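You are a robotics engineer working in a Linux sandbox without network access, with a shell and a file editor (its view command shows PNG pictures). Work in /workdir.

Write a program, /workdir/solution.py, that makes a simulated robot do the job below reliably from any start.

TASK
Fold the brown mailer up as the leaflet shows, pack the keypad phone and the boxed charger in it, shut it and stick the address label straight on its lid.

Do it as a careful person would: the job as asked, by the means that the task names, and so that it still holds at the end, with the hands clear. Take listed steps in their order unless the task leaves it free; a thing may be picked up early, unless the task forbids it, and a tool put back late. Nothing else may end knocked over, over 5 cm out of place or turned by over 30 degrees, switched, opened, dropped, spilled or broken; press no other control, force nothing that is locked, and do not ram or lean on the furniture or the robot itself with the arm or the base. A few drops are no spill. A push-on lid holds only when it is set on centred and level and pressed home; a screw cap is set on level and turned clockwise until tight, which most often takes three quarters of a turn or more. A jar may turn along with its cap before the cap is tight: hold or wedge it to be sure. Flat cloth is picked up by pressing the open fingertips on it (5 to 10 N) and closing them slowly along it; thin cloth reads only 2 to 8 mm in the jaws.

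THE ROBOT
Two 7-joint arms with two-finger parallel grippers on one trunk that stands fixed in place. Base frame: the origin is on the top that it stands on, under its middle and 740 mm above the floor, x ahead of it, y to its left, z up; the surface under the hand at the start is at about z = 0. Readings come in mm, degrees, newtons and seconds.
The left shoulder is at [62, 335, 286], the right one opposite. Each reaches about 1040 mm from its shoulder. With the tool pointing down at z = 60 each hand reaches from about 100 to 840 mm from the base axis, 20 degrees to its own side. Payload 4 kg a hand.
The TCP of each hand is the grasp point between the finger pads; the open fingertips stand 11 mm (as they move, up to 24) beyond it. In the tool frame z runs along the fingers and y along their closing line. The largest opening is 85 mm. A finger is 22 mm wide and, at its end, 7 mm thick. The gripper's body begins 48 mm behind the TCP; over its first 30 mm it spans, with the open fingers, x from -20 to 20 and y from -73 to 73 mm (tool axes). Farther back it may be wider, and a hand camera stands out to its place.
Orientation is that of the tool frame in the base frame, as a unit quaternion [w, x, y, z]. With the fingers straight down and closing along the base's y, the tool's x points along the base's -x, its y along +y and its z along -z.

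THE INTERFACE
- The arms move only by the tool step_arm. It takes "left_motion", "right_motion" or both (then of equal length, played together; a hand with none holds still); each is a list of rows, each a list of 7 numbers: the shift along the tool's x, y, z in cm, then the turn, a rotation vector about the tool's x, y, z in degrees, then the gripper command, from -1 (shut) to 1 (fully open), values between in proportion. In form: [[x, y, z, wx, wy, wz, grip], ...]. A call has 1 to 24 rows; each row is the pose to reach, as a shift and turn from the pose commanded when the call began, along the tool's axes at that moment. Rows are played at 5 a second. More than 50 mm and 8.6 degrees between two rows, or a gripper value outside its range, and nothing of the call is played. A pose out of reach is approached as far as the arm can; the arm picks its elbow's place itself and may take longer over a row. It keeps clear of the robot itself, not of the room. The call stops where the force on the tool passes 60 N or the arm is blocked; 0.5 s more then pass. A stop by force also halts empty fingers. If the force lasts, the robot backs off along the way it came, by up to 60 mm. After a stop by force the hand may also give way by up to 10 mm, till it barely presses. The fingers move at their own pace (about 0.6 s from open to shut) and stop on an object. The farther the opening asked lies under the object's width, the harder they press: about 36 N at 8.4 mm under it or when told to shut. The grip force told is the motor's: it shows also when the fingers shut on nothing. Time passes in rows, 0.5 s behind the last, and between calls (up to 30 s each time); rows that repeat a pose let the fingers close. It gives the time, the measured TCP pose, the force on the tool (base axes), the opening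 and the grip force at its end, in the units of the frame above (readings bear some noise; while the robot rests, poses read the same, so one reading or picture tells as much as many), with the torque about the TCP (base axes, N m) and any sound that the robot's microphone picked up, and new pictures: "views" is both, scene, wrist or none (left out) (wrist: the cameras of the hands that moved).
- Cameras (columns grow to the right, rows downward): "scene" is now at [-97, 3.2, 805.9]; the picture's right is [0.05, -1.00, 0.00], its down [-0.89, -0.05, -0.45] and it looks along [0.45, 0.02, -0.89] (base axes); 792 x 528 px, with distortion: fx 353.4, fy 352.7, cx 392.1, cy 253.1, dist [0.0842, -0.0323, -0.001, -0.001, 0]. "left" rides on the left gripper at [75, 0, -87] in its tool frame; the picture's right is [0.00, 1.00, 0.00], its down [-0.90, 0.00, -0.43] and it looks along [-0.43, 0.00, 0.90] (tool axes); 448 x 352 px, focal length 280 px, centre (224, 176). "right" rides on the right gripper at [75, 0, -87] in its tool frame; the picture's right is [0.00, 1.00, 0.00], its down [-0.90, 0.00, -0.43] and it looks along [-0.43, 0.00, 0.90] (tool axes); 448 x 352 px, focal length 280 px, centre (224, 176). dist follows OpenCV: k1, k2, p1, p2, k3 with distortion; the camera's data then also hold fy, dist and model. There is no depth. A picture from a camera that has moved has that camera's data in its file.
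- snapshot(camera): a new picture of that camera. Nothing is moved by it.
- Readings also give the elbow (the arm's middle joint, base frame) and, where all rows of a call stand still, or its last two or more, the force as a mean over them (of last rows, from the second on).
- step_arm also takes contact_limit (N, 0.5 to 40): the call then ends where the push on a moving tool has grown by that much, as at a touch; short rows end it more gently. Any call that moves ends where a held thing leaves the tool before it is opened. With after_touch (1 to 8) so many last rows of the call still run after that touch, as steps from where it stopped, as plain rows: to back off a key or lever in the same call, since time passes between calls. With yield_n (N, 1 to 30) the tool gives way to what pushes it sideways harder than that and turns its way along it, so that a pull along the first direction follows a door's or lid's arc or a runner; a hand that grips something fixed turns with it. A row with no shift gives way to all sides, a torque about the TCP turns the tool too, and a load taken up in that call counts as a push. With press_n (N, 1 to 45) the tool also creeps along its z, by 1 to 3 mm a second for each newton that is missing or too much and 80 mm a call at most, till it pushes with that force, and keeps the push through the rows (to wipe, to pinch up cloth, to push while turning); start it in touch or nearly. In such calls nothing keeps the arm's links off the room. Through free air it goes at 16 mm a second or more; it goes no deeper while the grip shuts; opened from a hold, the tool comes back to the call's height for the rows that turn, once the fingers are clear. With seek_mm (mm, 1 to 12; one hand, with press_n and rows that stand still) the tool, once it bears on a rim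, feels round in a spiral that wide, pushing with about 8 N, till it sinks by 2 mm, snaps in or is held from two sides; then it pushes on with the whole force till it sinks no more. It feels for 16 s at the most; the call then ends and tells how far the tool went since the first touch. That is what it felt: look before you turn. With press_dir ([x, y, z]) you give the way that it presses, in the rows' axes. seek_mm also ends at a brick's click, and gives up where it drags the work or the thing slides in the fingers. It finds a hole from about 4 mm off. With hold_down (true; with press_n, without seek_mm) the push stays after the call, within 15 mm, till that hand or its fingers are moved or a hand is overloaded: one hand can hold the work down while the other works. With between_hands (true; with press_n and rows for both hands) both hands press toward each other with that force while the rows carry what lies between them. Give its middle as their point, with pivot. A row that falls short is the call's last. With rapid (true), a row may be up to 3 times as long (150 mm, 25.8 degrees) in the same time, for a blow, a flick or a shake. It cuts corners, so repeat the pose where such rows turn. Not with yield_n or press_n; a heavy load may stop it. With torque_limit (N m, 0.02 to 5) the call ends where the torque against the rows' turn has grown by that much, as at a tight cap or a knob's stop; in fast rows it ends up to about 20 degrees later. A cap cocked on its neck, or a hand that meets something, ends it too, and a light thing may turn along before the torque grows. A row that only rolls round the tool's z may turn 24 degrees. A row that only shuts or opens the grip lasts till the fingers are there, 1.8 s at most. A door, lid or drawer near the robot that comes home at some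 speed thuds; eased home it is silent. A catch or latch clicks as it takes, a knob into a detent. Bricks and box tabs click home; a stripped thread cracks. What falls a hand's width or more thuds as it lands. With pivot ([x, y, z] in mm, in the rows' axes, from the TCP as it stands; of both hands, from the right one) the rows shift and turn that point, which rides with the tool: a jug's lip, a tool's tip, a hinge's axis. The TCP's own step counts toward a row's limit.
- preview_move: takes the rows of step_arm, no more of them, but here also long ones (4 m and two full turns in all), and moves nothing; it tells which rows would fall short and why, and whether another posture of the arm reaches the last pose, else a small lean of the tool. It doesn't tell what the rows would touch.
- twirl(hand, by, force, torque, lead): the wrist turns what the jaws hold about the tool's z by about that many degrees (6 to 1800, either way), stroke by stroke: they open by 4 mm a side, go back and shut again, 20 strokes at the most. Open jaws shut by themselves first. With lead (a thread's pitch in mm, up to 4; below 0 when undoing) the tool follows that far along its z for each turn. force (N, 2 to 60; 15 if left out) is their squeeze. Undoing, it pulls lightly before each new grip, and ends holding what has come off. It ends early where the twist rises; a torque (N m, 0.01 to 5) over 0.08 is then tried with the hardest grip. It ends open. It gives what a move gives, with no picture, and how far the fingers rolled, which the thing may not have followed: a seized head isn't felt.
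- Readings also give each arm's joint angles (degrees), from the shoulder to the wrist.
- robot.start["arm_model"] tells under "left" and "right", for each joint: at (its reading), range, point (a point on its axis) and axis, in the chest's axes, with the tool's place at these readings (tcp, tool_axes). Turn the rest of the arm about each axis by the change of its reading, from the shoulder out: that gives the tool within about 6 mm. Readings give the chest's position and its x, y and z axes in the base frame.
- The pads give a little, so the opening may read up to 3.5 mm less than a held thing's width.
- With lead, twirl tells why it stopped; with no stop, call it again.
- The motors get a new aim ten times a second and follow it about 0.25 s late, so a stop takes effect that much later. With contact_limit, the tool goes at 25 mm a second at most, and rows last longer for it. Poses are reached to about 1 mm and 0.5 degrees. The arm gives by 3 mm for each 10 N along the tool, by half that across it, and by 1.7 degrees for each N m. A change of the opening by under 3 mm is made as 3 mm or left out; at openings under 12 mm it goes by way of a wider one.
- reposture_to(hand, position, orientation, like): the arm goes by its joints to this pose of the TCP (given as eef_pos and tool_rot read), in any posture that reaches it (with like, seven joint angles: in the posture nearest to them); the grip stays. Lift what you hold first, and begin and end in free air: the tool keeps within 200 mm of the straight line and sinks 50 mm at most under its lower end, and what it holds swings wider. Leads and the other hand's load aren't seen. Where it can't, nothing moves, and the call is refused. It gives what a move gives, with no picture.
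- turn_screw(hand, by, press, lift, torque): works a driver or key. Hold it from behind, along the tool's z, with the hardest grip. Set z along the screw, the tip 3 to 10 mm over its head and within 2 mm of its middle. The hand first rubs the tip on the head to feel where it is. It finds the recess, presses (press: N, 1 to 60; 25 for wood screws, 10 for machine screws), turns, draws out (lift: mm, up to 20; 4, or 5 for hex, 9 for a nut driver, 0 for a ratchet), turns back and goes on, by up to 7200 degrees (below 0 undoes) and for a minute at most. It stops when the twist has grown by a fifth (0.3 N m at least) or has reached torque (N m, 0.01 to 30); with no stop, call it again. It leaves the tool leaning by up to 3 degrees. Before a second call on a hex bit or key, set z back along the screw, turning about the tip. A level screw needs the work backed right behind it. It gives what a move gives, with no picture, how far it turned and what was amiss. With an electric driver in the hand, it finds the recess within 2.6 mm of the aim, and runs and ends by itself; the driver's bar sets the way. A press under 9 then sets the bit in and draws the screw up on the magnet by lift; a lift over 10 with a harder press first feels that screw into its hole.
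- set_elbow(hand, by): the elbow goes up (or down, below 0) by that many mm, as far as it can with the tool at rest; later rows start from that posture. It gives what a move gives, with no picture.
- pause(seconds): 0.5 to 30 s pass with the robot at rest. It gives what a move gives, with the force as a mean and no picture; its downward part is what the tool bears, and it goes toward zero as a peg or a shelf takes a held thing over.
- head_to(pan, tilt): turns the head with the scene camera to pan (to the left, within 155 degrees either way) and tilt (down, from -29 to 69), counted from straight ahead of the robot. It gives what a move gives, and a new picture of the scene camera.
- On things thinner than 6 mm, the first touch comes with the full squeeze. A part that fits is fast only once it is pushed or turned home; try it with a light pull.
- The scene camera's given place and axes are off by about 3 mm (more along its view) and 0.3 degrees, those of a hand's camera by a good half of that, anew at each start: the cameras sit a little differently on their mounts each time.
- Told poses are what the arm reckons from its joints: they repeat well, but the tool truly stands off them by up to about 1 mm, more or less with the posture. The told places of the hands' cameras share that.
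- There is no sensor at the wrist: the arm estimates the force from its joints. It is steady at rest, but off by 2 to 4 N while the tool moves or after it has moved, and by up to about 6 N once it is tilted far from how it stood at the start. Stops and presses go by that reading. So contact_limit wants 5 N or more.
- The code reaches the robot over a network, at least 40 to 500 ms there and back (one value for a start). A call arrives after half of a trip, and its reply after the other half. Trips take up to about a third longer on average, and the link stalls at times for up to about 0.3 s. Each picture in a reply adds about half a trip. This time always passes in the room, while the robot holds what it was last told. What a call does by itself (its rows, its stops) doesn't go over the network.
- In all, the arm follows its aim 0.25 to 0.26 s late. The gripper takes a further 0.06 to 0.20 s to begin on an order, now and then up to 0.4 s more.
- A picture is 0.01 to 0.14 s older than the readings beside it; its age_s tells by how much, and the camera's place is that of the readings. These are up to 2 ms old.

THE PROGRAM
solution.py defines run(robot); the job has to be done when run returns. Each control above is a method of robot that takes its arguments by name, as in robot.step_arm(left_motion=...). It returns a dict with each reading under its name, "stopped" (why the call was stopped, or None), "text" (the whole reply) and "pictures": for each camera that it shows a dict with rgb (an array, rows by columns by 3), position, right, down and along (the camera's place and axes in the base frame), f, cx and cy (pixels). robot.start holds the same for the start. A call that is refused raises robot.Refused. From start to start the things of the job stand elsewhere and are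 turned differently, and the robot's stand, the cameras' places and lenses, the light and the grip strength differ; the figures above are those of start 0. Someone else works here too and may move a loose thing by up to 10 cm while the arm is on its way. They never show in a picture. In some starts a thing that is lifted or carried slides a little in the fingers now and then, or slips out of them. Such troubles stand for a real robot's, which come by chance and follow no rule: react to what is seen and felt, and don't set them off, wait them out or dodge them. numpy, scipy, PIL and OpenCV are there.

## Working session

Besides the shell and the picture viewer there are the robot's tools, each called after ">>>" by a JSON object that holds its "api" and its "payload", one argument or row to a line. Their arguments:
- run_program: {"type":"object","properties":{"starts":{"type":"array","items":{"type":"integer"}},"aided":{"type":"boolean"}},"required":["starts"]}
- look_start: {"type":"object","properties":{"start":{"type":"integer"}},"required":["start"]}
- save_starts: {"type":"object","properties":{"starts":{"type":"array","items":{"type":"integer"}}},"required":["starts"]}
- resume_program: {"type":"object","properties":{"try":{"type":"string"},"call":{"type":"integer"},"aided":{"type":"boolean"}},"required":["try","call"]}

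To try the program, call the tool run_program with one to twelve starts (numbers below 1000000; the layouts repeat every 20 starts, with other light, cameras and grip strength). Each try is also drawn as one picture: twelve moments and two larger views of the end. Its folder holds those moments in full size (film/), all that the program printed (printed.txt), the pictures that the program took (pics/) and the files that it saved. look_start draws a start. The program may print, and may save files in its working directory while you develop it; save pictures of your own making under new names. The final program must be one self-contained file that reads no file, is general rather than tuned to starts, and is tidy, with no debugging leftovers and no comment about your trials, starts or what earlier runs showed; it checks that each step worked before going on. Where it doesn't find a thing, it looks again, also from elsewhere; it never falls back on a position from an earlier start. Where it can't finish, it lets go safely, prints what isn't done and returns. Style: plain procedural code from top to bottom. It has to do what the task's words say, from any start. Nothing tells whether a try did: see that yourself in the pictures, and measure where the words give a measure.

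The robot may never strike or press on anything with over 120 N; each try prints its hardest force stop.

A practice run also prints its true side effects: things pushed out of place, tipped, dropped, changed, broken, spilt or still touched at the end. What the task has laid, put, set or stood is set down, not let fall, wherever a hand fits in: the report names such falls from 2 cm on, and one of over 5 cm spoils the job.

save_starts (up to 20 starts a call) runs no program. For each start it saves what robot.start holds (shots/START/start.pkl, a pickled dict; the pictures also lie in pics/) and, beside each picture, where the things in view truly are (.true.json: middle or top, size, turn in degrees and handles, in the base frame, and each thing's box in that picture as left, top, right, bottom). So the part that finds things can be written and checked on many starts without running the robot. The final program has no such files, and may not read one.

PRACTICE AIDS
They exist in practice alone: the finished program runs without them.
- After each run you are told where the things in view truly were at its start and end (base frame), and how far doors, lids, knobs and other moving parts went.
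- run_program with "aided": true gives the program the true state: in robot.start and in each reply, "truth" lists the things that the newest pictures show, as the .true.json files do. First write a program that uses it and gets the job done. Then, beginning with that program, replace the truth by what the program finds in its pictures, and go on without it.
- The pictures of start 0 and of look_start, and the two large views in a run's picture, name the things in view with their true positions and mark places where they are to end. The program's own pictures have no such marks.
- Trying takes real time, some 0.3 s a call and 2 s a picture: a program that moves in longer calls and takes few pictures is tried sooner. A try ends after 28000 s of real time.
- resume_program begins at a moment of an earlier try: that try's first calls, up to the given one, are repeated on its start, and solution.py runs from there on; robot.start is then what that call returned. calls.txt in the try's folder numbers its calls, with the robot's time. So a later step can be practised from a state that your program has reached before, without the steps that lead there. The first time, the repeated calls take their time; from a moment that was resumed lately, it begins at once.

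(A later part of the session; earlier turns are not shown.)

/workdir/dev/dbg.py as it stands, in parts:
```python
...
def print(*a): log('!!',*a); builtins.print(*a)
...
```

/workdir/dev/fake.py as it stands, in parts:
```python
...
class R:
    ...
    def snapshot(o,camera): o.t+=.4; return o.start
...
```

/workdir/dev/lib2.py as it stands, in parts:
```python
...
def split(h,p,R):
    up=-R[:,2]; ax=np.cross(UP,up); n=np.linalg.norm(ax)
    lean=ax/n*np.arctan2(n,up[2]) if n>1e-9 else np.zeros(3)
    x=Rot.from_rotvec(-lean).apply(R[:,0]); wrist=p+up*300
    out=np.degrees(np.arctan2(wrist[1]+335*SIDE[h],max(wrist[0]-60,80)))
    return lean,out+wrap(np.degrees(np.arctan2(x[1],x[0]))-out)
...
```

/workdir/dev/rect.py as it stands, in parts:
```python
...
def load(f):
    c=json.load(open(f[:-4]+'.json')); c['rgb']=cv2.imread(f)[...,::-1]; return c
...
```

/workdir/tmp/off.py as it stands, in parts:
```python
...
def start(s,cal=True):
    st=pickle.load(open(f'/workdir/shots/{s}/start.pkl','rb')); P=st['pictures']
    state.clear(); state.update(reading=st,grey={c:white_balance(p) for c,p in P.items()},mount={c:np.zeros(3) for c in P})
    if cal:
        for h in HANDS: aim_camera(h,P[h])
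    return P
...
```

View /workdir/tmp/a.png

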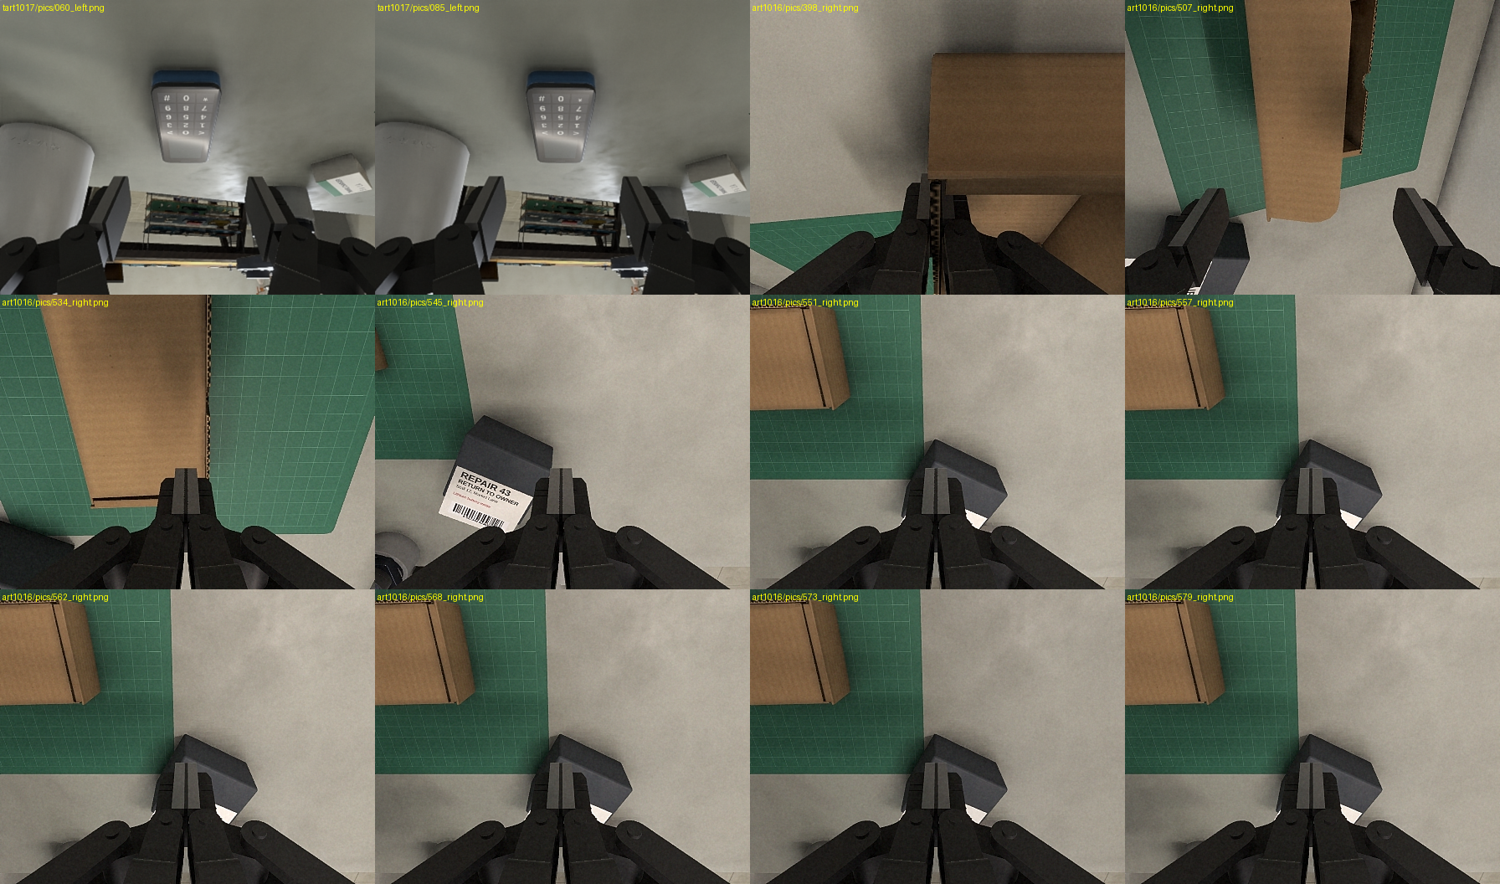

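```bash
cd /workdir && cat dev/res.py dev/res2.py; sed -n '/^def tool(/,/^def call(/p' solution.py | head -170; awk '$2>955 && $2<1016' runs/068_start1023/calls.txt | tr '\n' ';'; ls runs/068_start1023/pics | grep png | sed -n '135,160p' | tr '\n' ' '
```

```text
# res.py RUN FIRST [LAST] : build solution.py to resume a run at a step
import sys,pickle,base64,subprocess,glob
d=sorted(glob.glob(f'/workdir/runs/{sys.argv[1]}'))[-1]; i=int(sys.argv[2]); j=int(sys.argv[3]) if len(sys.argv)>3 else 99
raw=open(f'{d}/state{i}.pkl','rb').read(); n=pickle.loads(raw)[0]
open('/workdir/dev/drv.py','w').write(f'''
STEPS=ALL[{i}:{j+1}]
def wake(robot):
    D['n'],s=pickle.loads(base64.b64decode({base64.b64encode(raw)!r})); state.update(s,robot=robot)
''')
subprocess.run(['/workdir/dev/mk.sh','dev/drv.py',*sys.argv[4:]]); print('resume',d.split('/')[-1],'call',n)
# res2.py CODEFILE RUN:N ... : build a solution that resumes at snapshot N (or step sN) of any of these runs, then runs CODEFILE's drive()
import sys,pickle,base64,subprocess,glob,gzip
S={}
for a in sys.argv[2:]:
    g,n=a.split(':'); d=sorted(glob.glob(f'/workdir/runs/{g}'))[-1]
    if n[0]=='s': i=int(n[1:]); n,s=pickle.load(open(f'{d}/state{i}.pkl','rb'))
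    else:
        i=None; n=int(n); r=pickle.load(gzip.open(f'{d}/look{n:03d}.pkl')); s={k:r[k] for k in r if k in ('reading','folds','pending','packed','locked','load','clicks','labelled','aim','grey','mount','walls','box','mat','label','phone','charger','source','lay','unreached')}
    S[tuple(s['reading']['left_eef_pos'])+tuple(s['reading']['right_eef_pos'])]=(n,i,s); print('resume',d.split('/')[-1],'call',n)
open('/workdir/dev/drv.py','w').write(f'''
def wake(robot):
    S=pickle.loads(base64.b64decode({base64.b64encode(pickle.dumps(S))!r}))
    D['n'],D['i'],s=S[min(S,key=lambda k:np.linalg.norm(vec(*k)-[*robot.start['left_eef_pos'],*robot.start['right_eef_pos']])) if len(S)>1 else [*S][0]]; state.update({{'unreached':[],**s}},robot=robot)
def run(robot,_run=run):
    wake(robot)
    try: drive()
    except Trouble as t: print('TROUBLE',t)
def steps(a,b=13):
    for _,s in ALL[a:b+1]: attempt(s)
''')
subprocess.run(['/workdir/dev/mk.sh','dev/drv.py',sys.argv[1]])
def tool(camera, lean_u=0, lean_v=0):
    """Fingers down, the camera toward an azimuth, the hand's body leaned toward +u and +v."""
    lean = Rotation.from_rotvec(np.radians([-lean_v, lean_u, 0])).as_matrix()
    return lean @ yawed(camera) @ np.diag([1.0, -1.0, -1.0])


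def reach(width):
    """How far the fingertips stand beyond the TCP."""
    return np.sqrt(57.5 ** 2 - (width / 2 - 5.7) ** 2) - 33.3


def tips(point, R, width=0, y=0):
    """The pose that puts the fingertips' plane, at y along the closing line, on a point."""
    return np.asarray(point, float) - R @ vec(0, y, reach(width)), R, width


def on(spot, pose):
    return placed(spot, pose[0]), yawed(spot[2]) @ pose[1], pose[2]


def shifted(pose, by):
    return pose[0] + by, pose[1], pose[2]


def raised(pose, z):
    return shifted(pose, UP * max(0, z - pose[0][2]))


def opened(pose, width):
    return pose[0], pose[1], width


def swung(pose, point, axis, degrees):
    """A pose turned about an axis through a point."""
    T = turn(axis, degrees)
    return point + T @ (pose[0] - point), T @ pose[1], pose[2]


def blend(a, b, t):
    spin = Rotation.from_matrix(a[1].T @ b[1]).as_rotvec()
    return a[0] + (b[0] - a[0]) * t, a[1] @ Rotation.from_rotvec(spin * t).as_matrix(), a[2] + (b[2] - a[2]) * t


def stacked(poses, axis=0):
    return [np.expand_dims(np.array(part), axis) for part in zip(*poses)]


# ------------------------------------------------------- arms and obstacles

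SHOULDER = vec(60, 330, 286)
UPPER_ARM, FOREARM, HAND = 421, 314, 310
LINK_RADII = 52, 55, 68, 76, 68, 55, 52, 52
HAND_BALLS = np.array([[0, 0, 10, 12], [0, 0, -10, 16], [0, 16, -32, 20], [0, -16, -32, 20], [0, 42, -66, 26],
                       [0, -42, -66, 26], [0, 0, -100, 42], [0, 0, -150, 45], [0, 0, -200, 47], [0, 0, -255, 47],
                       [0, 0, -310, 55], [75, 0, -95, 28], [45, 0, -185, 38]], float)


def posture(hand, p, R):
    """Joint angles, elbow and wrist with the elbow straight up; p and R may be stacks of poses."""
    mirror = vec(1, HANDS[hand], 1)
    p, R = p * mirror, R * np.outer(mirror, mirror)
    span = p - R[..., 2] * HAND - SHOULDER
    length = np.clip(np.linalg.norm(span, axis=-1), 120, UPPER_ARM + FOREARM - 1)
    heading = np.degrees(np.arctan2(span[..., 1], span[..., 0]))
    bend = np.degrees(np.arccos((length ** 2 - UPPER_ARM ** 2 - FOREARM ** 2) / (2 * UPPER_ARM * FOREARM)))
    pitch = np.degrees(np.arctan2(np.hypot(span[..., 0], span[..., 1]), span[..., 2])
                       - np.arccos((UPPER_ARM ** 2 + length ** 2 - FOREARM ** 2) / (2 * UPPER_ARM * length)))
    W = np.swapaxes(yawed(heading) @ turn([0, 1, 0], pitch + bend), -1, -2) @ R @ yawed(180)
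    wrist = np.degrees([np.arctan2(W[..., 1, 2], W[..., 0, 2]), np.arccos(np.clip(W[..., 2, 2], -1, 1)),
                        np.arctan2(W[..., 2, 1], -W[..., 2, 0])])
    elbow = SHOULDER + (yawed(heading) @ turn([0, 1, 0], pitch))[..., 2] * UPPER_ARM
    return np.stack([-heading, pitch, 0 * pitch, bend, *wrist], -1), elbow * mirror, (SHOULDER + span) * mirror


def pose_of(hand, q):
    """The poses for stacked joint angles with the elbow straight up."""
    mirror = vec(1, HANDS[hand], 1)
    upper = yawed(-q[..., 0]) @ turn([0, 1, 0], q[..., 1])
    fore = upper @ turn([0, 1, 0], q[..., 3])
    R = fore @ yawed(q[..., 4]) @ turn([0, 1, 0], q[..., 5]) @ yawed(q[..., 6] + 180)
    p = SHOULDER + upper[..., 2] * UPPER_ARM + fore[..., 2] * FOREARM + R[..., 2] * HAND
    return p * mirror, R * np.outer(mirror, mirror)


def body(hand, pose):
    """Balls (centres, radii) that cover an arm, and its margin to the joints' ends in about mm."""
    p, R = pose[:2]
    q, elbow, wrist = posture(hand, p, R)
    shoulder = SHOULDER * [1, HANDS[hand], 1]
    links = [shoulder + (elbow - shoulder) * t for t in (0.4, 0.6, 0.8, 1)]
    links += [elbow + (wrist - elbow) * t for t in (0.2, 0.4, 0.6, 0.8)]
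    balls = p[..., None, :] + HAND_BALLS[:, :3] @ np.swapaxes(R, -1, -2)
    margin = np.min([6 * (144 - q[..., 3]), 724 - np.linalg.norm(wrist - shoulder, axis=-1), 3 * (q[..., 5] - 12),
                     3 * (114 - q[..., 5]), 2 * (150 - abs(q[..., 4])), 3 * (165 - abs(q[..., 6]))], axis=0)
    return np.concatenate([balls, np.stack(links, -2)], -2), np.r_[HAND_BALLS[:, 3], LINK_RADII], margin


def solid(spot, planes):
    """A convex obstacle from planes (nx, ny, nz, offset) given in the frame of a spot."""
    planes = np.array(planes, float)
    normals = planes[:, :3] @ yawed(spot[2]).T
    return normals, planes[:, 3] + normals @ vec(spot[0], spot[1], 0)


def block(spot, size):
    a, b = size[0] / 2, size[1] / 2
    return solid(spot, [[1, 0, 0, a], [-1, 0, 0, a], [0, 1, 0, b], [0, -1, 0, b], [0, 0, 1, size[2]]])


def distance(points, solids):
    gaps = [(points @ normals.T - offsets).max(-1) for normals, offsets in solids]
    return np.min(gaps, axis=0) if gaps else np.full(points.shape[:-1], 1e3)


def walls(mat):
    """The two walls, the leaflet in their corner and the bench's other things, from the spot of the green mat."""
    return [solid(mat, [[-1, 0, 0, -315]]), solid(mat, [[0, -1, 0, -610]]),
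            solid(mat, [[-0.94, 0, 0.34, -85], [0, -1, 0, -120], [0, 0, 1, 270]]),
            solid(mat, [[-1, 0, 0, 230], [0, 1, 0, -675], [0, 0, 1, 90]])]


def furniture(feeder=True):
    """What must not be touched: the walls, the leaflet, the robot's own stand and the label's feeder."""
    solids = state["walls"] + [block((-10, 0, 0), (110, 90, 900))]
    solids += [block((60, 330 * side, 0), (96, 96, 200)) for side in (1, -1)]
    if feeder and "label" in state:
        solids.append(block((*placed(state["label"], [0, 25, 0])[:2], state["label"][2]), (122, 144, 78)))
    return solids


def loose():
    """The names of the things that lie on the table, waiting to be packed."""
    return [name for name in SIZES if name in state and name not in state["packed"]]


def loose_solids(but=None):
    return [block(state[name], SIZES[name]) for name in loose() if name != but]


def clearance(poses, solids, only=None, joints=True):
    """The least room that arms in these poses have: to the solids, to each other and in their joints."""
    arms = [body(hand, pose) for hand, pose in poses.items()]
    gaps = [np.minimum(np.where(joints, margin, 1e3), (distance(centres, solids) - radii).min(-1))
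            for hand, (centres, radii, margin) in zip(poses, arms) if only in (None, hand)]
    if len(arms) == 2:
        (a, ra, _), (b, rb, _) = arms
        gaps.append((np.linalg.norm(a[..., :, None, :] - b[..., None, :, :], axis=-1) - ra[:, None] - rb).min((-1, -2)))
    return np.min(np.broadcast_arrays(*gaps), axis=0)


def room_at(origins, yaw, outline, stances, solids):
    """The least room for an outline and for the hands' stances in its frame, at each of many origins."""
    turning = yawed(yaw)
    gaps = [distance(origins[:, None] + outline @ turning.T, solids).min(1)]
    for stance in stances:
        gaps.append(clearance({hand: (origins + turning @ pose[0], turning @ pose[1]) for hand, pose in stance.items()}, solids))
    return np.min(gaps, axis=0)


# -------------------------------------------------------------------- motion

def call(control, **arguments):
535 955.2 s step_arm;536 956.3 s step_arm;537 957.1 s step_arm;538 957.9 s step_arm;539 958.6 s step_arm;540 959.4 s step_arm;541 960.4 s step_arm;542 961.9 s step_arm;543 963.2 s step_arm;544 965.2 s step_arm;545 966.1 s step_arm;546 968.7 s reposture_to;547 969.6 s step_arm;548 974.5 s reposture_to;549 980.1 s step_arm;550 980.1 s snapshot;551 980.3 s snapshot;552 980.4 s snapshot;553 982.4 s step_arm;554 982.5 s snapshot;555 982.9 s snapshot;556 983.0 s snapshot;557 983.1 s snapshot;558 991.3 s step_arm;559 993.4 s reposture_to;560 993.4 s snapshot;561 993.6 s snapshot;562 993.7 s snapshot;563 1002.4 s step_arm;564 1005.5 s reposture_to;565 1005.6 s snapshot;566 1005.8 s snapshot;567 1005.9 s snapshot;568 1015.1 s step_arm;569 1015.2 s snapshot;570 1015.3 s snapshot;571 1015.4 s snapshot;595_left.png 596_right.png 597_scene.png 600_left.png 601_right.png 602_scene.png 604_left.png 605_right.png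 606_scene.png 608_left.png 609_right.png 610_scene.png 612_left.png 613_right.png 614_scene.png 616_left.png 617_right.png 618_scene.png 620_left.png 621_right.png 622_scene.png 624_left.png 625_right.png 626_scene.png 629_left.png 630_right.png 
```

```bash
cd /workdir && python3 - <<'E'
from PIL import Image, ImageDraw
import glob
fs=sorted(glob.glob('runs/068_start1022/pics/*_left.png'))[-17:-2]
S=Image.new('RGB',(448*5,352*3))
for i,f in enumerate(fs):
    im=Image.open(f).convert('RGB'); ImageDraw.Draw(im).text((3,3),f[-26:],fill='yellow'); S.paste(im,(448*(i%5),352*(i//5)))
S.resize((1700,801)).save('tmp/a.png')
E
```

```text
(no output)
```

View /workdir/tmp/a.png

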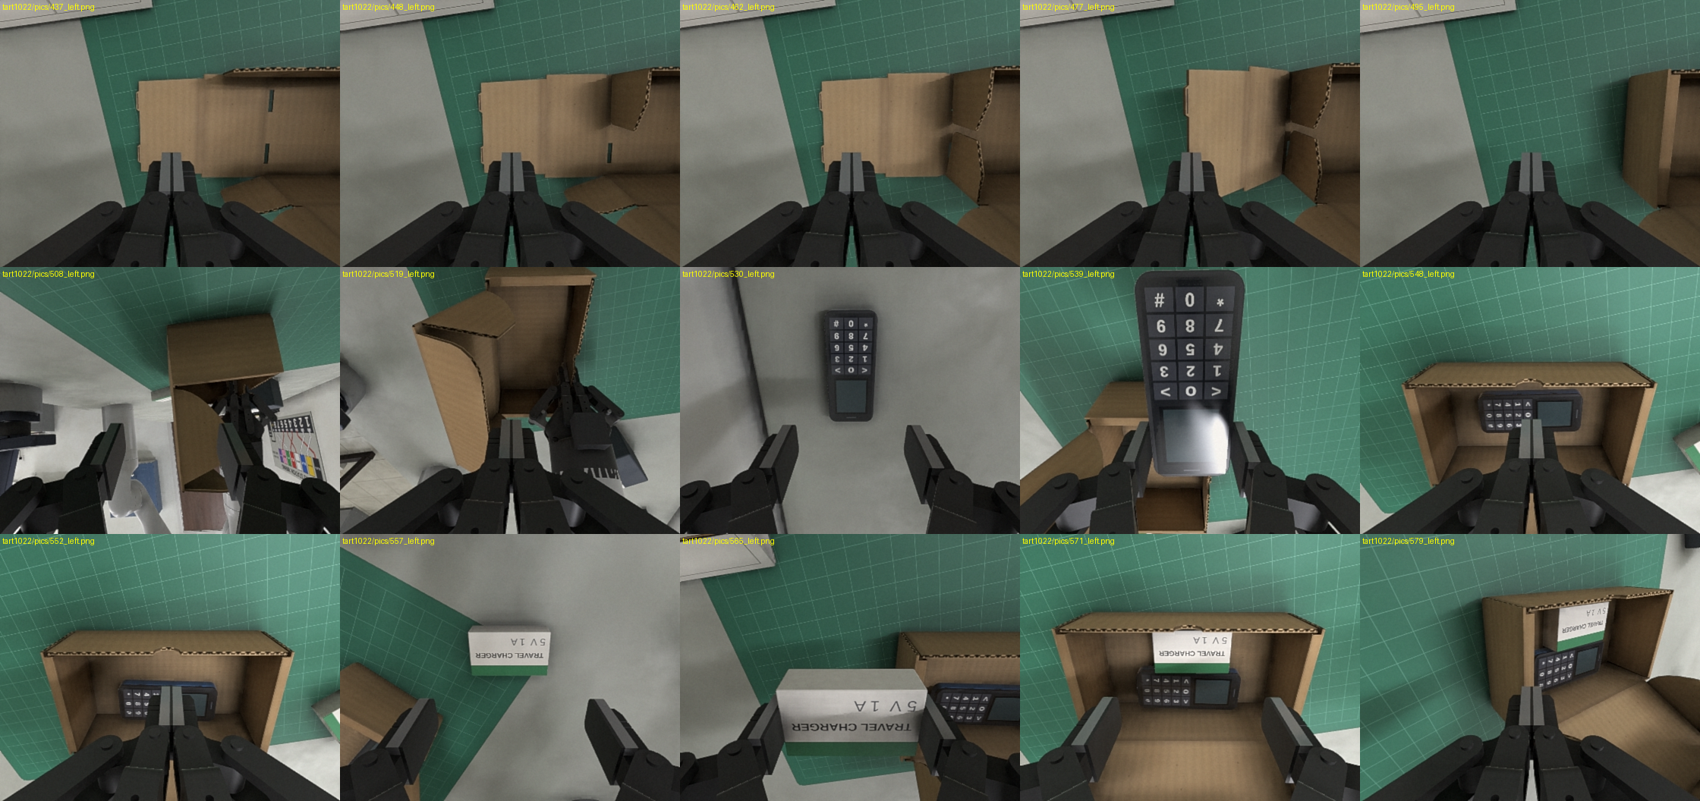

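```bash
cd /workdir && python3 - <<'E'
from PIL import Image, ImageDraw
import glob
fs=sorted(glob.glob('runs/068_start1022/pics/*_scene.png'))
print(len(fs))
fs=fs[3:27]
S=Image.new('RGB',(300*6,230*4))
for i,f in enumerate(fs):
    im=Image.open(f).convert('RGB').crop((110,90,530,412)).resize((300,230),Image.LANCZOS); ImageDraw.Draw(im).text((3,3),f[-13:],fill='yellow'); S.paste(im,(300*(i%6),230*(i//6)))
S.save('tmp/a.png')
E
awk '$1>505 && $1<548' runs/068_start1023/calls.txt | tr '\n' ';' | sed 's/ s step_arm//g'
```

```text
48
506 865.0;507 866.0;508 867.3;509 868.7;510 870.6 s set_elbow;511 872.0;512 873.6;513 875.2;514 876.7;515 877.7;516 878.6;517 879.8;518 881.2;519 882.2;520 885.4;521 913.9 s pause;522 916.5;523 918.5;524 933.1 s pause;525 935.6;526 937.0;527 939.1;528 939.2 s snapshot;529 939.4 s snapshot;530 939.5 s snapshot;531 947.4 s reposture_to;532 947.5 s snapshot;533 951.1 s reposture_to;534 952.4;535 955.2;536 956.3;537 957.1;538 957.9;539 958.6;540 959.4;541 960.4;542 961.9;543 963.2;544 965.2;545 966.1;546 968.7 s reposture_to;547 969.6;
```

View /workdir/tmp/a.png

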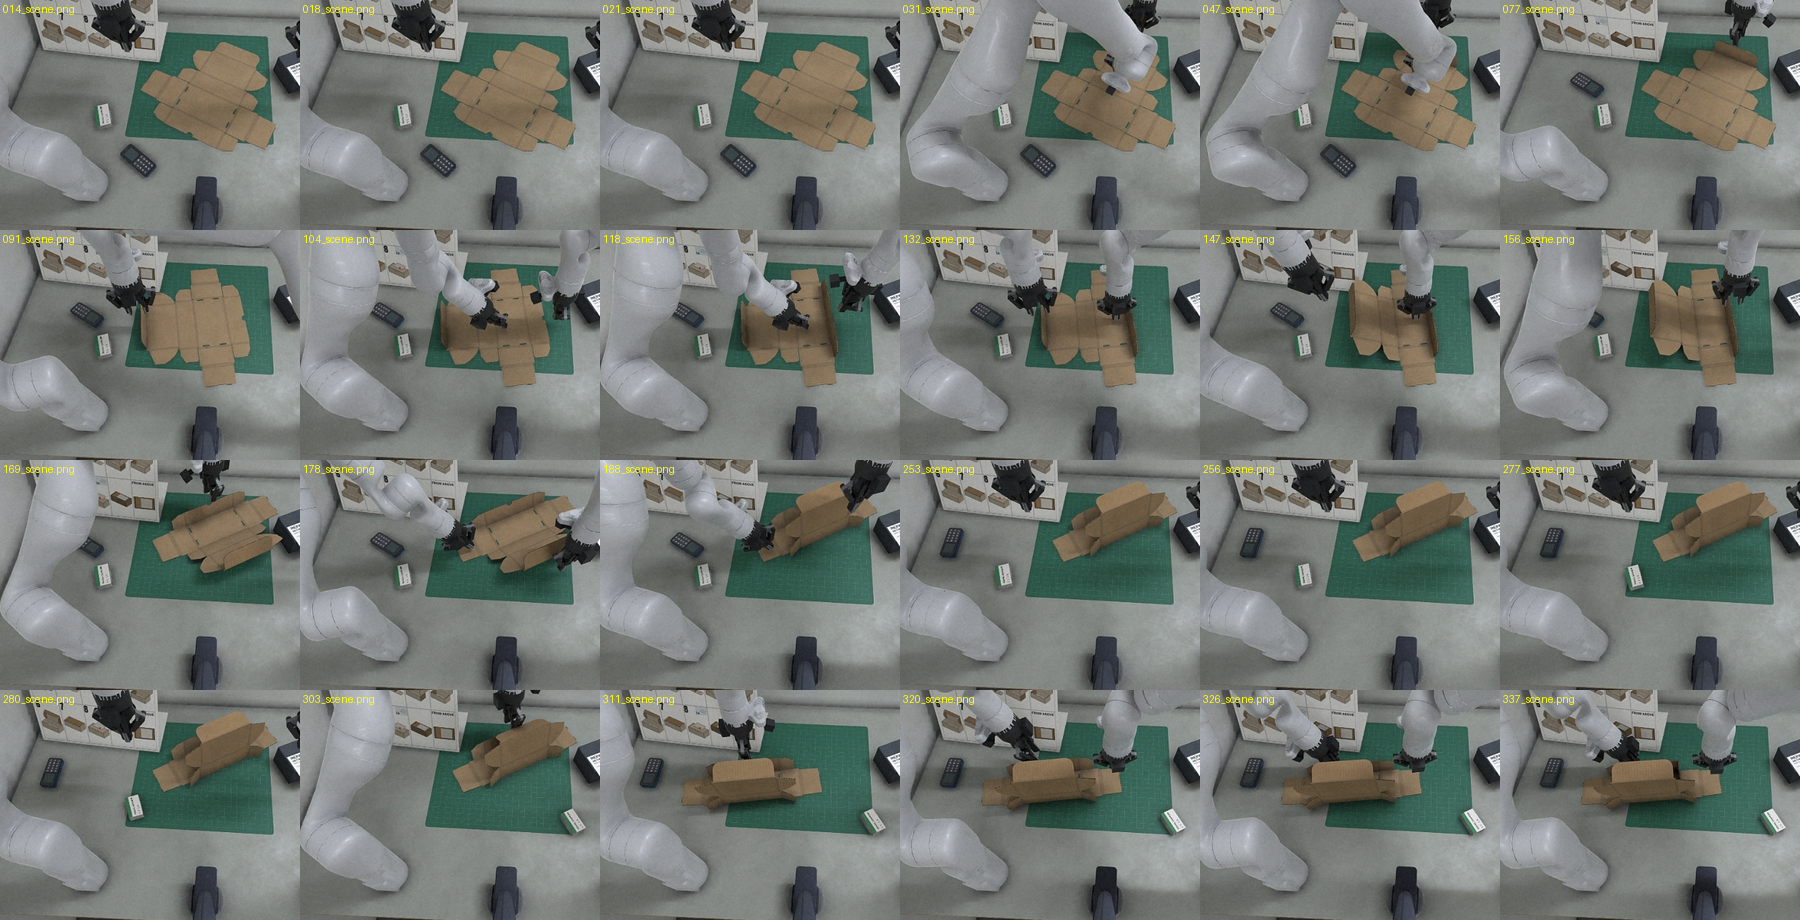

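```bash
cd /workdir && awk '$1>158 && $1<262' runs/068_start1022/calls.txt | tr '\n' ';' | sed 's/ s step_arm//g; s/reposture_to/R/g; s/snapshot/S/g'; ls runs/068_start1022/pics | grep png | awk -F_ '$1>185 && $1<305' | tr '\n' ' '; ls runs | grep -E "06[0-6]_start.*(03|23|43|63|83)$" | tr '\n' ' '; for d in $(ls -d runs/06[0-6]_start*); do if grep -q "peel_label" $d/log.txt 2>/dev/null; then echo $d $(grep -E "^m[0-9]+ peel_label" $d/log.txt | sed 's/.*F\[/[/; s/ e[0-9].*//; s/  */ /g' | sed -n '2,7p' | tr '\n' ' '); fi; done | tail -42
```

```text
159 336.9;160 347.7 s pause;161 351.6;162 352.7;163 352.9 s S;164 353.3 s S;165 353.6 s S;166 371.5;167 380.8 s R;168 381.8;169 382.8;170 383.7;171 384.6;172 385.6;173 387.4 s R;174 388.5;175 388.7 s S;176 390.3;177 392.6;178 394.0;179 395.2;180 396.1;181 397.4;182 401.2 s R;183 402.7;184 404.4;185 405.7;186 407.1;187 410.4;188 411.5;189 412.5;190 413.6;191 413.8 s S;192 415.1;193 417.5;194 418.9;195 420.0;196 421.8;197 422.7;198 423.7;199 424.6;200 426.0;201 428.2;202 429.6;203 432.2 s R;204 433.5;205 434.9;206 436.7;207 438.0;208 440.1;209 441.5;210 442.6;211 444.0;212 446.6 s R;213 448.3;214 449.4;215 450.8;216 451.9;217 453.6;218 454.8;219 455.9;220 456.8;221 457.9;222 459.9;223 461.5;224 461.7 s S;225 462.0 s S;226 462.4 s S;227 472.4 s S;228 472.7 s S;229 473.1 s S;230 480.1;231 481.1;232 482.0;233 483.1;234 483.3 s S;235 484.7;236 487.0;237 488.4;238 489.6;239 491.8;240 493.1;241 494.8;242 496.0;243 497.7;244 498.6;245 500.7;246 502.0;247 502.2 s S;248 502.6 s S;249 502.9 s S;250 513.0 s S;251 513.3 s S;252 513.7 s S;253 521.2;254 522.9;255 524.2;256 524.4 s S;257 525.9;258 528.2;259 529.6;260 530.8;261 533.0;186_left.png 187_right.png 188_scene.png 199_left.png 216_left.png 251_left.png 252_right.png 253_scene.png 254_left.png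 255_right.png 256_scene.png 261_left.png 275_left.png 276_right.png 277_scene.png 278_left.png 279_right.png 280_scene.png 284_left.png 302_left.png 303_scene.png 062_start203 063_start223 064_start243 065_start243 runs/062_start212 [-1 -1 2] w0.4 [-0 -2 1] w0.4 [-2 -3 -1] w0.4 [-1 -2 -1] w0.4 [0 1 1] w0.4 [ 1 1 -0] w0.4
runs/063_start224 [ 1 0 -2] w0.3 [ 2 2 -0] w0.3 [ 2 4 -3] w0.3 [ 1 4 -2] w0.3 [ 3 1 -3] w0.3 [ 2 0 -1] w0.3
runs/063_start225 [-1 1 -5] w0.4 [-1 2 -5] w0.4 [-0 2 -5] w0.4 [-0 2 -4] w0.4 [-1 1 -4] w0.4 [-1 2 -5] w0.4
runs/063_start226 [-2 -2 1] w0.3 [-1 -0 -2] w0.3 [-0 -0 -1] w0.3 [ 0 -1 -1] w0.3 [-1 0 -2] w0.3 [-0 -0 -1] w0.3
runs/063_start228 [-0 -2 1] w0.4 [-1 -2 -3] w0.4 [-0 -2 -1] w0.4 [-1 -2 -1] w0.4 [-1 -3 -1] w0.4 [-0 0 -0] w0.4
runs/063_start231 [-3 1 0] w0.3 [-5 2 -0] w0.3 [-0 -1 -0] w0.3 [ 0 -0 0] w0.3 [-0 0 -0] w0.3 [-0 0 -0] w0.3
runs/063_start233 [-2 -3 -2] w0.3 [-4 -6 -2] w0.3 [-2 -6 -2] w0.3 [-3 -6 -3] w0.3 [-2 -6 -3] w0.3 [-1 -3 -4] w0.3
runs/063_start235 [-2 3 1] w0.3 [-2 1 3] w0.3 [-1 1 1] w0.3 [-0 2 2] w0.3 [-1 3 4] w0.3 [-2 3 2] w0.3
runs/063_start236 [-1 -2 2] w0.4 [-2 -0 1] w0.4 [-1 -2 1] w0.4 [-1 -3 1] w0.4 [-3 -1 0] w0.4 [1 1 1] w0.4
runs/063_start237 [ 0 6 -3] w0.4 [-1 4 -2] w0.4 [-0 3 -2] w0.4 [-0 3 -3] w0.4 [ 1 2 -3] w0.4 [-0 3 -4] w0.4
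runs/063_start238 [-0 1 0] w0.3 [-1 -1 0] w0.3 [2 1 0] w0.3 [2 1 0] w0.3 [-0 1 1] w0.3 [ 0 -0 1] w0.3
runs/064_start240 [-1 4 1] w0.4 [2 3 2] w0.4 [3 1 0] w0.4 [ 2 0 -1] w0.4 [2 1 0] w0.4 [-2 2 3] w0.4
runs/064_start241 [-1 0 0] w0.3 [-1 1 -2] w0.3 [-1 0 -1] w0.3 [-1 0 -2] w0.3 [-0 -0 -2] w0.3 [-1 -1 -1] w0.3
runs/064_start243 [-3 -1 2] w0.3 [-3 2 1] w0.3 [-4 1 1] w0.3 [-3 1 1] w0.3 [-1 -1 0] w0.3 [-2 0 -2] w0.3
runs/064_start247 [-1 1 -1] w0.3 [-2 1 1] w0.3 [-1 2 -2] w0.3 [-1 3 -2] w0.3 [-0 1 -1] w0.3 [ 1 -0 0] w0.3
runs/064_start249 [-3 1 1] w0.3 [-3 -1 -4] w0.3 [-2 -3 -2] w0.3 [-1 -1 -2] w0.3 [-2 -4 -3] w0.3 [-4 -2 -3] w0.3
runs/064_start250 [3 0 2] w0.4 [2 2 2] w0.4 [1 0 2] w0.4 [2 1 1] w0.4 [1 2 2] w0.4 [2 1 1] w0.4
runs/064_start252 [ 3 -0 -3] w0.3 [ 2 -2 -2] w0.3 [ 3 -3 -2] w0.3 [ 1 -2 -2] w0.3 [ 1 -2 -2] w0.3 [ 4 -2 -2] w0.3
runs/064_start254 [-1 -1 1] w0.4 [-1 -0 -3] w0.4 [ 1 -0 -0] w0.4 [ 1 -1 0] w0.4 [ 1 0 -0] w0.4 [ 1 -1 -0] w0.4
runs/064_start255 [-0 -3 1] w0.4 [-1 -4 1] w0.4 [-2 -3 0] w0.4 [-1 -3 0] w0.4 [-1 -3 -1] w0.4 [ 0 -2 1] w0.4
runs/064_start259 [ 3 0 -1] w0.3 [ 3 0 -2] w0.3 [ 2 -0 -2] w0.3 [ 1 0 -3] w0.3 [ 1 2 -3] w0.3 [ 3 1 -2] w0.3
runs/064_start266 [ 1 2 -0] w0.4 [ 0 2 -1] w0.4 [ 1 2 -1] w0.4 [ 0 1 -1] w0.4 [ 2 3 -2] w0.4 [ 2 1 -2] w0.4
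runs/065_start242 [ 0 -1 3] w0.3 [-0 0 -0] w0.3 [ 0 -2 0] w0.3 [ 1 -4 0] w0.3 [-1 -2 -0] w0.3 [0 1 1] w0.3
runs/065_start243 [-3 2 2] w0.3 [-2 -1 -3] w0.3 [-5 -0 1] w0.3 [-2 -2 -2] w0.3 [-3 1 0] w0.3 [-1 2 -0] w0.3
runs/065_start255 [-3 -3 4] w0.4 [-3 -3 4] w0.4 [-3 -3 4] w0.4 [-3 -4 3] w0.4 [-2 -4 3] w0.4 [-1 -3 2] w0.4
runs/065_start284 [-1 3 4] w0.3 [-1 3 4] w0.3 [1 2 3] w0.3 [2 2 2] w0.3 [1 4 2] w0.3 [-1 1 3] w0.3
runs/065_start288 [-2 3 -0] w0.3 [-4 2 -0] w0.3 [-4 1 -1] w0.3 [-2 1 -2] w0.3 [-1 0 -1] w0.3 [-1 0 -0] w0.3
runs/065_start291 [-0 0 -0] w0.5 [-1 0 -1] w0.5 [-1 -0 -1] w0.5 [-0 -1 0] w0.5 [ 0 -1 -2] w0.5 [-1 -0 -0] w0.5
runs/065_start293 [-1 -3 3] w0.4 [-2 -3 2] w0.4 [-2 -3 2] w0.4 [-3 -3 1] w0.4 [-0 -2 2] w0.4 [-0 -1 2] w0.4
runs/065_start297 [-0 -0 -0] w0.4 [-0 0 -0] w0.4 [ 2 1 -2] w0.4 [ 2 0 -1] w0.4 [ 3 1 -2] w0.4 [-2 0 -0] w0.4
runs/065_start298 [-1 -0 -2] w0.4 [-2 -1 -4] w0.4 [-1 0 -5] w0.4 [ 1 0 -5] w0.4 [ 1 1 -6] w0.4 [-0 -1 -6] w0.4
runs/066_start247 [1 0 5] w0.3 [ 1 -2 -0] w0.3 [1 1 0] w0.3 [-0 0 -1] w0.3 [ 0 -1 -0] w0.3 [ 1 0 -1] w0.3
runs/066_start292 [-1 1 -0] w0.4 [-1 -0 0] w0.4 [-1 -1 -0] w0.4 [-1 -1 -0] w0.4 [-1 -0 -1] w0.4 [-3 -1 -2] w0.4
runs/066_start296 [-2 -2 0] w0.4 [-4 -2 -2] w0.4 [-2 -2 2] w0.4 [-3 1 2] w0.4 [-3 -1 3] w0.4 [-1 -1 0] w0.4
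runs/066_start300 [ 2 0 -0] w0.4 [1 0 1] w0.4 [ 2 0 -1] w0.4 [ 2 -0 -1] w0.4 [ 1 0 -1] w0.4 [ 2 0 -1] w0.4
runs/066_start301 [-0 -0 1] w0.4 [1 0 1] w0.4 [ 2 2 -1] w0.4 [ 2 0 -2] w0.4 [ 0 0 -0] w0.4 [-2 -1 -1] w0.4
runs/066_start306 [-0 1 -3] w0.5 [-0 1 -3] w0.5 [-0 -0 -3] w0.5 [-1 0 -2] w0.5 [ 0 0 -4] w0.5 [ 0 -0 -4] w0.5
runs/066_start309 [-1 3 1] w0.3 [-1 1 1] w0.3 [-0 4 0] w0.3 [-0 2 1] w0.3 [-1 3 1] w0.3 [-1 1 0] w0.3
runs/066_start310 [1 1 2] w0.3 [ 1 -1 2] w0.3 [ 0 -1 2] w0.3 [ 1 -0 2] w0.3 [0 1 2] w0.3 [2 1 1] w0.3
runs/066_start313 [-4 0 -0] w0.4 [-5 -1 -1] w0.4 [-4 -1 -1] w0.4 [-4 -0 0] w0.4 [-6 0 0] w0.4 [-6 -0 -0] w0.4
runs/066_start314 [-1 1 -2] w0.5 [-0 2 -2] w0.5 [-1 1 -2] w0.5 [-1 2 -3] w0.5 [ 0 1 -3] w0.5 [ 0 1 -2] w0.5
runs/066_start319 [-4 -3 2] w0.4 [-2 -3 4] w0.4 [-3 -3 2] w0.4 [0 0 2] w0.4 [-2 -1 3] w0.4 [-2 -1 0] w0.4
```

>>> {"api": "save_starts", "payload": {
  "starts": [1023,1017,1016,1022]
}}

```text
shots/1023: start.pkl, pics/000_scene.true.json, pics/000_right.true.json, pics/000_left.true.json
shots/1017: start.pkl, pics/000_scene.true.json, pics/000_right.true.json, pics/000_left.true.json
shots/1016: start.pkl, pics/000_scene.true.json, pics/000_right.true.json, pics/000_left.true.json
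shots/1022: start.pkl, pics/000_scene.true.json, pics/000_right.true.json, pics/000_left.true.json
```

```bash
cd /workdir && ls runs/065_start243/*.pkl | grep state | tr '\n' ' '; grep -E "peel_label|label" runs/065_start243/log.txt | head -24 | cut -c1-170; python3 - <<'E'
import pickle,glob
for d in ['065_start243','064_start243','063_start223','062_start203']:
    for i in (12,13):
        try:
            n,s=pickle.load(open(f'/workdir/runs/{d}/state{i}.pkl','rb')); print(d,s['lay'],s['label'],s['box']); break
        except Exception as e: pass
E
ls -d runs/06*_start*{17,37,57,77,97} runs/06*_start*{16,36,56,76,96} 2>/dev/null | tr '\n' ' '
```

```text
runs/065_start243/state0.pkl runs/065_start243/state1.pkl runs/065_start243/state10.pkl runs/065_start243/state11.pkl runs/065_start243/state12.pkl runs/065_start243/state13.pkl runs/065_start243/state2.pkl runs/065_start243/state3.pkl runs/065_start243/state4.pkl runs/065_start243/state5.pkl runs/065_start243/state6.pkl runs/065_start243/state7.pkl runs/065_start243/state8.pkl runs/065_start243/state9.pkl F12 seek label [ 255. -378. 293.] 0.56 92:0 err[2.8 0.1 0.2]
== STEP 11 laying the label after call 503
m504 >peel_label t980 R~[-299 127 230] F[-0 -0 1] w0.0 e9
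F505 look_at_label label [ 256. -376. 296.] 0.44 83:0 err[ 2.2 -0.1 -0.1]
m506 >peel_label t984 R~[-350 156 107] F[-1 0 2] w0.0 e4
m507 >peel_label t986 R[-353 157 108] F[-1 1 2] w56.4 e5
m508 peel_label t988 R[-339 130 85] F[-2 1 1] w13.2 e12
m509 peel_label t990 R[-339 130 86] F[-3 2 2] w0.3 e13
m510 peel_label t991 R[-339 131 86] F[-2 -1 -3] w0.3 e13
m511 peel_label t992 R[-338 131 88] F[-5 -0 1] w0.3 e13
m512 peel_label t993 R[-338 131 93] F[-2 -2 -2] w0.3 e13
m513 peel_label t994 R[-337 132 94] F[-3 1 0] w0.3 e13
m514 peel_label t995 R[-336 132 100] F[-1 2 -0] w0.3 e14
m515 peel_label t996 R[-339 131 182] F[-2 1 1] w0.3 e7
m516 lay_label t997 L[152 -4 165] F[1 3 4] w0.0 e24
m517 >lay_label t998 L[219 10 181] F[1 3 1] w0.0 e23
m518 >lay_label t1000 L[284 22 198] F[-0 2 1] w0.0 e14
m519 >lay_label t1000 L[352 35 214] F[0 3 1] w0.0 e1
m520 >lay_label t1002 L[418 48 231] F[-1 2 1] w0.0 e12
m521 >lay_label t1005 R~[-227 18 169] F[ 2 -0 0] w0.3 e8
m522 >lay_label t1009 R~[ 43 21 165] F[-1 0 1] w0.3 e10
m523 >lay_label t1010 R[ 43 20 164] F[-1 0 1] w0.3 e11
L526 lay_label [380. -76. 90.] 164:7 A0.95 FW89 TF89 BW93 RBE89 LBE90 LFE90 LOW92 LWT83/88 LIW98/92 LLW99 RFE90 ROW91 RWT82/90 RIW98/89 RLW95/99 L87/91
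== STEP 12 pressing the label after call 531
065_start243 ('right', [1, 0, 30], 35, 0, 20) (np.float64(256.15767006323296), np.float64(-376.10722770432267), np.float64(295.9062308753756)) (np.float64(380.2684210659456), np.float64(-75.5368900999092), np.float64(90.3077958499562))
064_start243 ('right', [1, 0, 30], 35, 0, 20) (np.float64(255.35587225244205), np.float64(-376.6729739102874), np.float64(294.9290784308063)) (np.float64(381.2878533138503), np.float64(-74.81172348931567), np.float64(90.4934834783066))
runs/062_start216 runs/062_start217 runs/063_start236 runs/063_start237 runs/065_start296 runs/065_start297 runs/066_start296 runs/068_start1016 runs/068_start1017 
```

```bash
cd /workdir && cat > solution.py <<'E'
def run(robot):
    t=robot.start['text']
    print(' | '.join(l[:110] for l in t.split('\n') if l.startswith(('time','left_eef','left_force','left_width','left_tool','left_joint','left_elb')) or not l.startswith(('left','right','chest','head'))))
    r=robot.snapshot(camera='left')
    for e in r.get('truth') or []:
        if 'charger' in e['name']: print(e['name'],e['centre'],e['yaw'])
E
```

```text
(no output)
```

>>> {"api": "resume_program", "payload": {
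  "try": "068_start1022",
  "call": 207,
  "aided": true
}}

```text
start 1022: the program ran to its end; ended at 442 s after 1 calls; force stops 0; side effects: post charger is still touched; picture: runs/070_start1022/film.png
truly, at the start (base frame, mm): brown mailer middle [334.0, 13.0, 2.0], turned -115.0 degrees; keypad phone middle [135.0, 207.0, 8.0], turned -126.0 degrees; brown mailer inside top [337.0, 11.0, 3.0], turned -115.0 degrees; boxed charger middle [273.0, 341.0, 12.0], turned 20.0 degrees; address label middle [438.0, -312.0, 75.0], turned -64.0 degrees; label feeder middle [471.0, -295.0, 38.0], turned -64.0 degrees; brown mailer right lid wing middle [442.0, -158.0, 2.0], turned to 0.0 degrees (shut 90.0, open 0.0); brown mailer tuck flap middle [561.0, -91.0, 2.0], turned to -0.0 degrees (shut 90.0, open 0.0); brown mailer lid middle [488.0, -57.0, 2.0], turned to -0.0 degrees (shut 90.0, open 0.0); brown mailer right back ear middle [361.0, -130.0, 2.0], turned to 0.0 degrees (shut 90.0, open 0.0); brown mailer back wall middle [411.0, -23.0, 2.0], turned to -0.0 degrees (shut 90.0, open 0.0); brown mailer left lid wing middle [534.0, 43.0, 2.0], turned to 0.0 degrees (shut 90.0, open 0.0); brown mailer left inner wall middle [416.0, 194.0, 2.0], turned to 0.0 degrees (shut 90.0, open 0.0); brown mailer left wall top middle [402.0, 163.0, 2.0], turned to 0.0 degrees (shut 90.0, open 0.0); brown mailer right outer wall middle [279.0, -105.0, 2.0], turned to -0.0 degrees (shut 90.0, open 0.0); brown mailer left outer wall middle [388.0, 131.0, 2.0], turned to -0.0 degrees (shut 90.0, open 0.0)
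truly, at the end (base frame, mm): brown mailer middle [502.0, -15.0, 2.0], turned 121.0 degrees; boxed charger middle [250.0, -198.0, 212.0], turned 30.0 degrees; address label middle [438.0, -312.0, 75.0], turned -64.0 degrees; label feeder middle [471.0, -295.0, 38.0], turned -64.0 degrees; brown mailer lid middle [460.0, -40.0, 117.0], turned to 1.5 degrees (shut 90.0, open 0.0); brown mailer left lid wing middle [516.0, -135.0, 117.0], turned to 0.3 degrees (shut 90.0, open 0.0); brown mailer tuck flap middle [487.0, -24.0, 171.0], turned to 82.6 degrees (shut 90.0, open 0.0); brown mailer right lid wing middle [404.0, 54.0, 117.0], turned to 0.2 degrees (shut 90.0, open 0.0); brown mailer back wall middle [456.0, -42.0, 33.0], turned to 91.9 degrees (shut 90.0, open 0.0); brown mailer left back ear middle [508.0, -148.0, 32.0], turned to -22.6 degrees (shut 90.0, open 0.0); brown mailer right back ear middle [389.0, 53.0, 32.0], turned to -22.6 degrees (shut 90.0, open 0.0); wide plug middle [376.0, -652.0, 4.0], turned -90.0 degrees; white lead middle [283.0, -673.0, 2.0]; brown mailer left outer wall middle [568.0, -127.0, 2.0], turned to 0.0 degrees (shut 90.0, open 0.0); narrow plug middle [376.0, -692.0, 4.0], turned -90.0 degrees; brown mailer left wall top middle [586.0, -157.0, 2.0], turned to 0.0 degrees (shut 90.0, open 0.0)
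truly, parts that move: brown mailer right lid wing turns from 90 (shut) to 0 (open) degrees: 0 at the start, 0 to 0.2 on the way, 0.2 at the end; brown mailer tuck flap turns from 90 (shut) to 0 (open) degrees: -0 at the start, -0 to 141 on the way, 82.6 at the end; brown mailer lid turns from 90 (shut) to 0 (open) degrees: -0 at the start, -0.8 to 9.9 on the way, 1.5 at the end; brown mailer right back ear turns from 90 (shut) to 0 (open) degrees: 0 at the start, -47.2 to 0.2 on the way, -22.6 at the end; brown mailer back wall turns from 90 (shut) to 0 (open) degrees: -0 at the start, -0.1 to 153 on the way, 91.9 at the end; brown mailer left lid wing turns from 90 (shut) to 0 (open) degrees: 0 at the start, 0 to 0.3 on the way, 0.3 at the end; brown mailer left inner wall turns from 90 (shut) to 0 (open) degrees: 0 at the start, 0 to 0 on the way, 0 at the end; brown mailer left wall top turns from 90 (shut) to 0 (open) degrees: 0 at the start, 0 to 0 on the way, 0 at the end
time: 441.8 | left_eef_pos: [256.8, -195.1, 241.1] | left_tool_rot: [0.045, 0.951, 0.254, -0.169] | left_force: [0.4, -1.9, 0.2] | left_width: 43.7 | left_joint angles: [58.0, 36.9, -0.8, 69.9, -20.3, 74.8, -82.8] | left_elbow: [198.8, 118.8, 621.9]
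boxed charger [250.0, -198.0, 212.0] 30.0
```

>>> {"api": "resume_program", "payload": {
  "try": "068_start1022",
  "call": 241,
  "aided": true
}}

```text
start 1022: the program ran to its end; ended at 500 s after 1 calls; force stops 0; side effects: post charger is still touched; picture: runs/071_start1022/film.png
truly, at the start (base frame, mm): brown mailer middle [334.0, 13.0, 2.0], turned -115.0 degrees; keypad phone middle [135.0, 207.0, 8.0], turned -126.0 degrees; brown mailer inside top [337.0, 11.0, 3.0], turned -115.0 degrees; boxed charger middle [273.0, 341.0, 12.0], turned 20.0 degrees; address label middle [438.0, -312.0, 75.0], turned -64.0 degrees; label feeder middle [471.0, -295.0, 38.0], turned -64.0 degrees; brown mailer right lid wing middle [442.0, -158.0, 2.0], turned to 0.0 degrees (shut 90.0, open 0.0); brown mailer tuck flap middle [561.0, -91.0, 2.0], turned to -0.0 degrees (shut 90.0, open 0.0); brown mailer lid middle [488.0, -57.0, 2.0], turned to -0.0 degrees (shut 90.0, open 0.0); brown mailer right back ear middle [361.0, -130.0, 2.0], turned to 0.0 degrees (shut 90.0, open 0.0); brown mailer back wall middle [411.0, -23.0, 2.0], turned to -0.0 degrees (shut 90.0, open 0.0); brown mailer left lid wing middle [534.0, 43.0, 2.0], turned to 0.0 degrees (shut 90.0, open 0.0); brown mailer left inner wall middle [416.0, 194.0, 2.0], turned to 0.0 degrees (shut 90.0, open 0.0); brown mailer left wall top middle [402.0, 163.0, 2.0], turned to 0.0 degrees (shut 90.0, open 0.0); brown mailer right outer wall middle [279.0, -105.0, 2.0], turned to -0.0 degrees (shut 90.0, open 0.0); brown mailer left outer wall middle [388.0, 131.0, 2.0], turned to -0.0 degrees (shut 90.0, open 0.0)
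truly, at the end (base frame, mm): brown mailer middle [502.0, -15.0, 2.0], turned 121.0 degrees; keypad phone middle [391.0, 539.0, 8.0], turned 0.0 degrees; boxed charger middle [267.0, 137.0, 219.0], turned 24.0 degrees; address label middle [438.0, -312.0, 75.0], turned -64.0 degrees; brown mailer right lid wing middle [404.0, 54.0, 117.0], turned to 0.2 degrees (shut 90.0, open 0.0); brown mailer right back ear middle [389.0, 53.0, 32.0], turned to -22.6 degrees (shut 90.0, open 0.0); brown mailer right inner wall middle [400.0, 156.0, 2.0], turned to 0.7 degrees (shut 90.0, open 0.0); label feeder middle [471.0, -295.0, 38.0], turned -64.0 degrees; brown mailer right wall top middle [418.0, 126.0, 2.0], turned to -0.7 degrees (shut 90.0, open 0.0); brown mailer tuck flap middle [487.0, -24.0, 171.0], turned to 82.6 degrees (shut 90.0, open 0.0); brown mailer lid middle [460.0, -40.0, 117.0], turned to 1.5 degrees (shut 90.0, open 0.0); brown mailer right outer wall middle [435.0, 96.0, 2.0], turned to 0.1 degrees (shut 90.0, open 0.0); brown mailer right front ear middle [494.0, 118.0, 31.0], turned to -0.7 degrees (shut 90.0, open 0.0); brown mailer back wall middle [456.0, -42.0, 33.0], turned to 91.9 degrees (shut 90.0, open 0.0); brown mailer left lid wing middle [516.0, -135.0, 117.0], turned to 0.3 degrees (shut 90.0, open 0.0); wide plug middle [376.0, -652.0, 4.0], turned -90.0 degrees
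truly, parts that move: brown mailer right lid wing turns from 90 (shut) to 0 (open) degrees: 0 at the start, 0 to 0.2 on the way, 0.2 at the end; brown mailer tuck flap turns from 90 (shut) to 0 (open) degrees: -0 at the start, -0 to 82.6 on the way, 82.6 at the end; brown mailer lid turns from 90 (shut) to 0 (open) degrees: -0 at the start, -0 to 1.5 on the way, 1.5 at the end; brown mailer right back ear turns from 90 (shut) to 0 (open) degrees: 0 at the start, -22.6 to 0 on the way, -22.6 at the end; brown mailer back wall turns from 90 (shut) to 0 (open) degrees: -0 at the start, -0 to 91.9 on the way, 91.9 at the end; brown mailer left lid wing turns from 90 (shut) to 0 (open) degrees: 0 at the start, 0 to 0.3 on the way, 0.3 at the end; brown mailer left inner wall turns from 90 (shut) to 0 (open) degrees: 0 at the start, 0 to 0 on the way, 0 at the end; brown mailer left wall top turns from 90 (shut) to 0 (open) degrees: 0 at the start, 0 to 0 on the way, 0 at the end
time: 499.8 | left_eef_pos: [272.4, 138.9, 236.9] | left_tool_rot: [0.034, 0.963, 0.206, -0.17] | left_force: [-1.0, -2.6, 1.1] | left_width: 43.7 | left_joint angles: [15.9, 11.5, -11.3, 111.8, -13.9, 70.5, -45.2] | left_elbow: [140.8, 312.8, 697.9]
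boxed charger [267.0, 137.0, 219.0] 24.0
```

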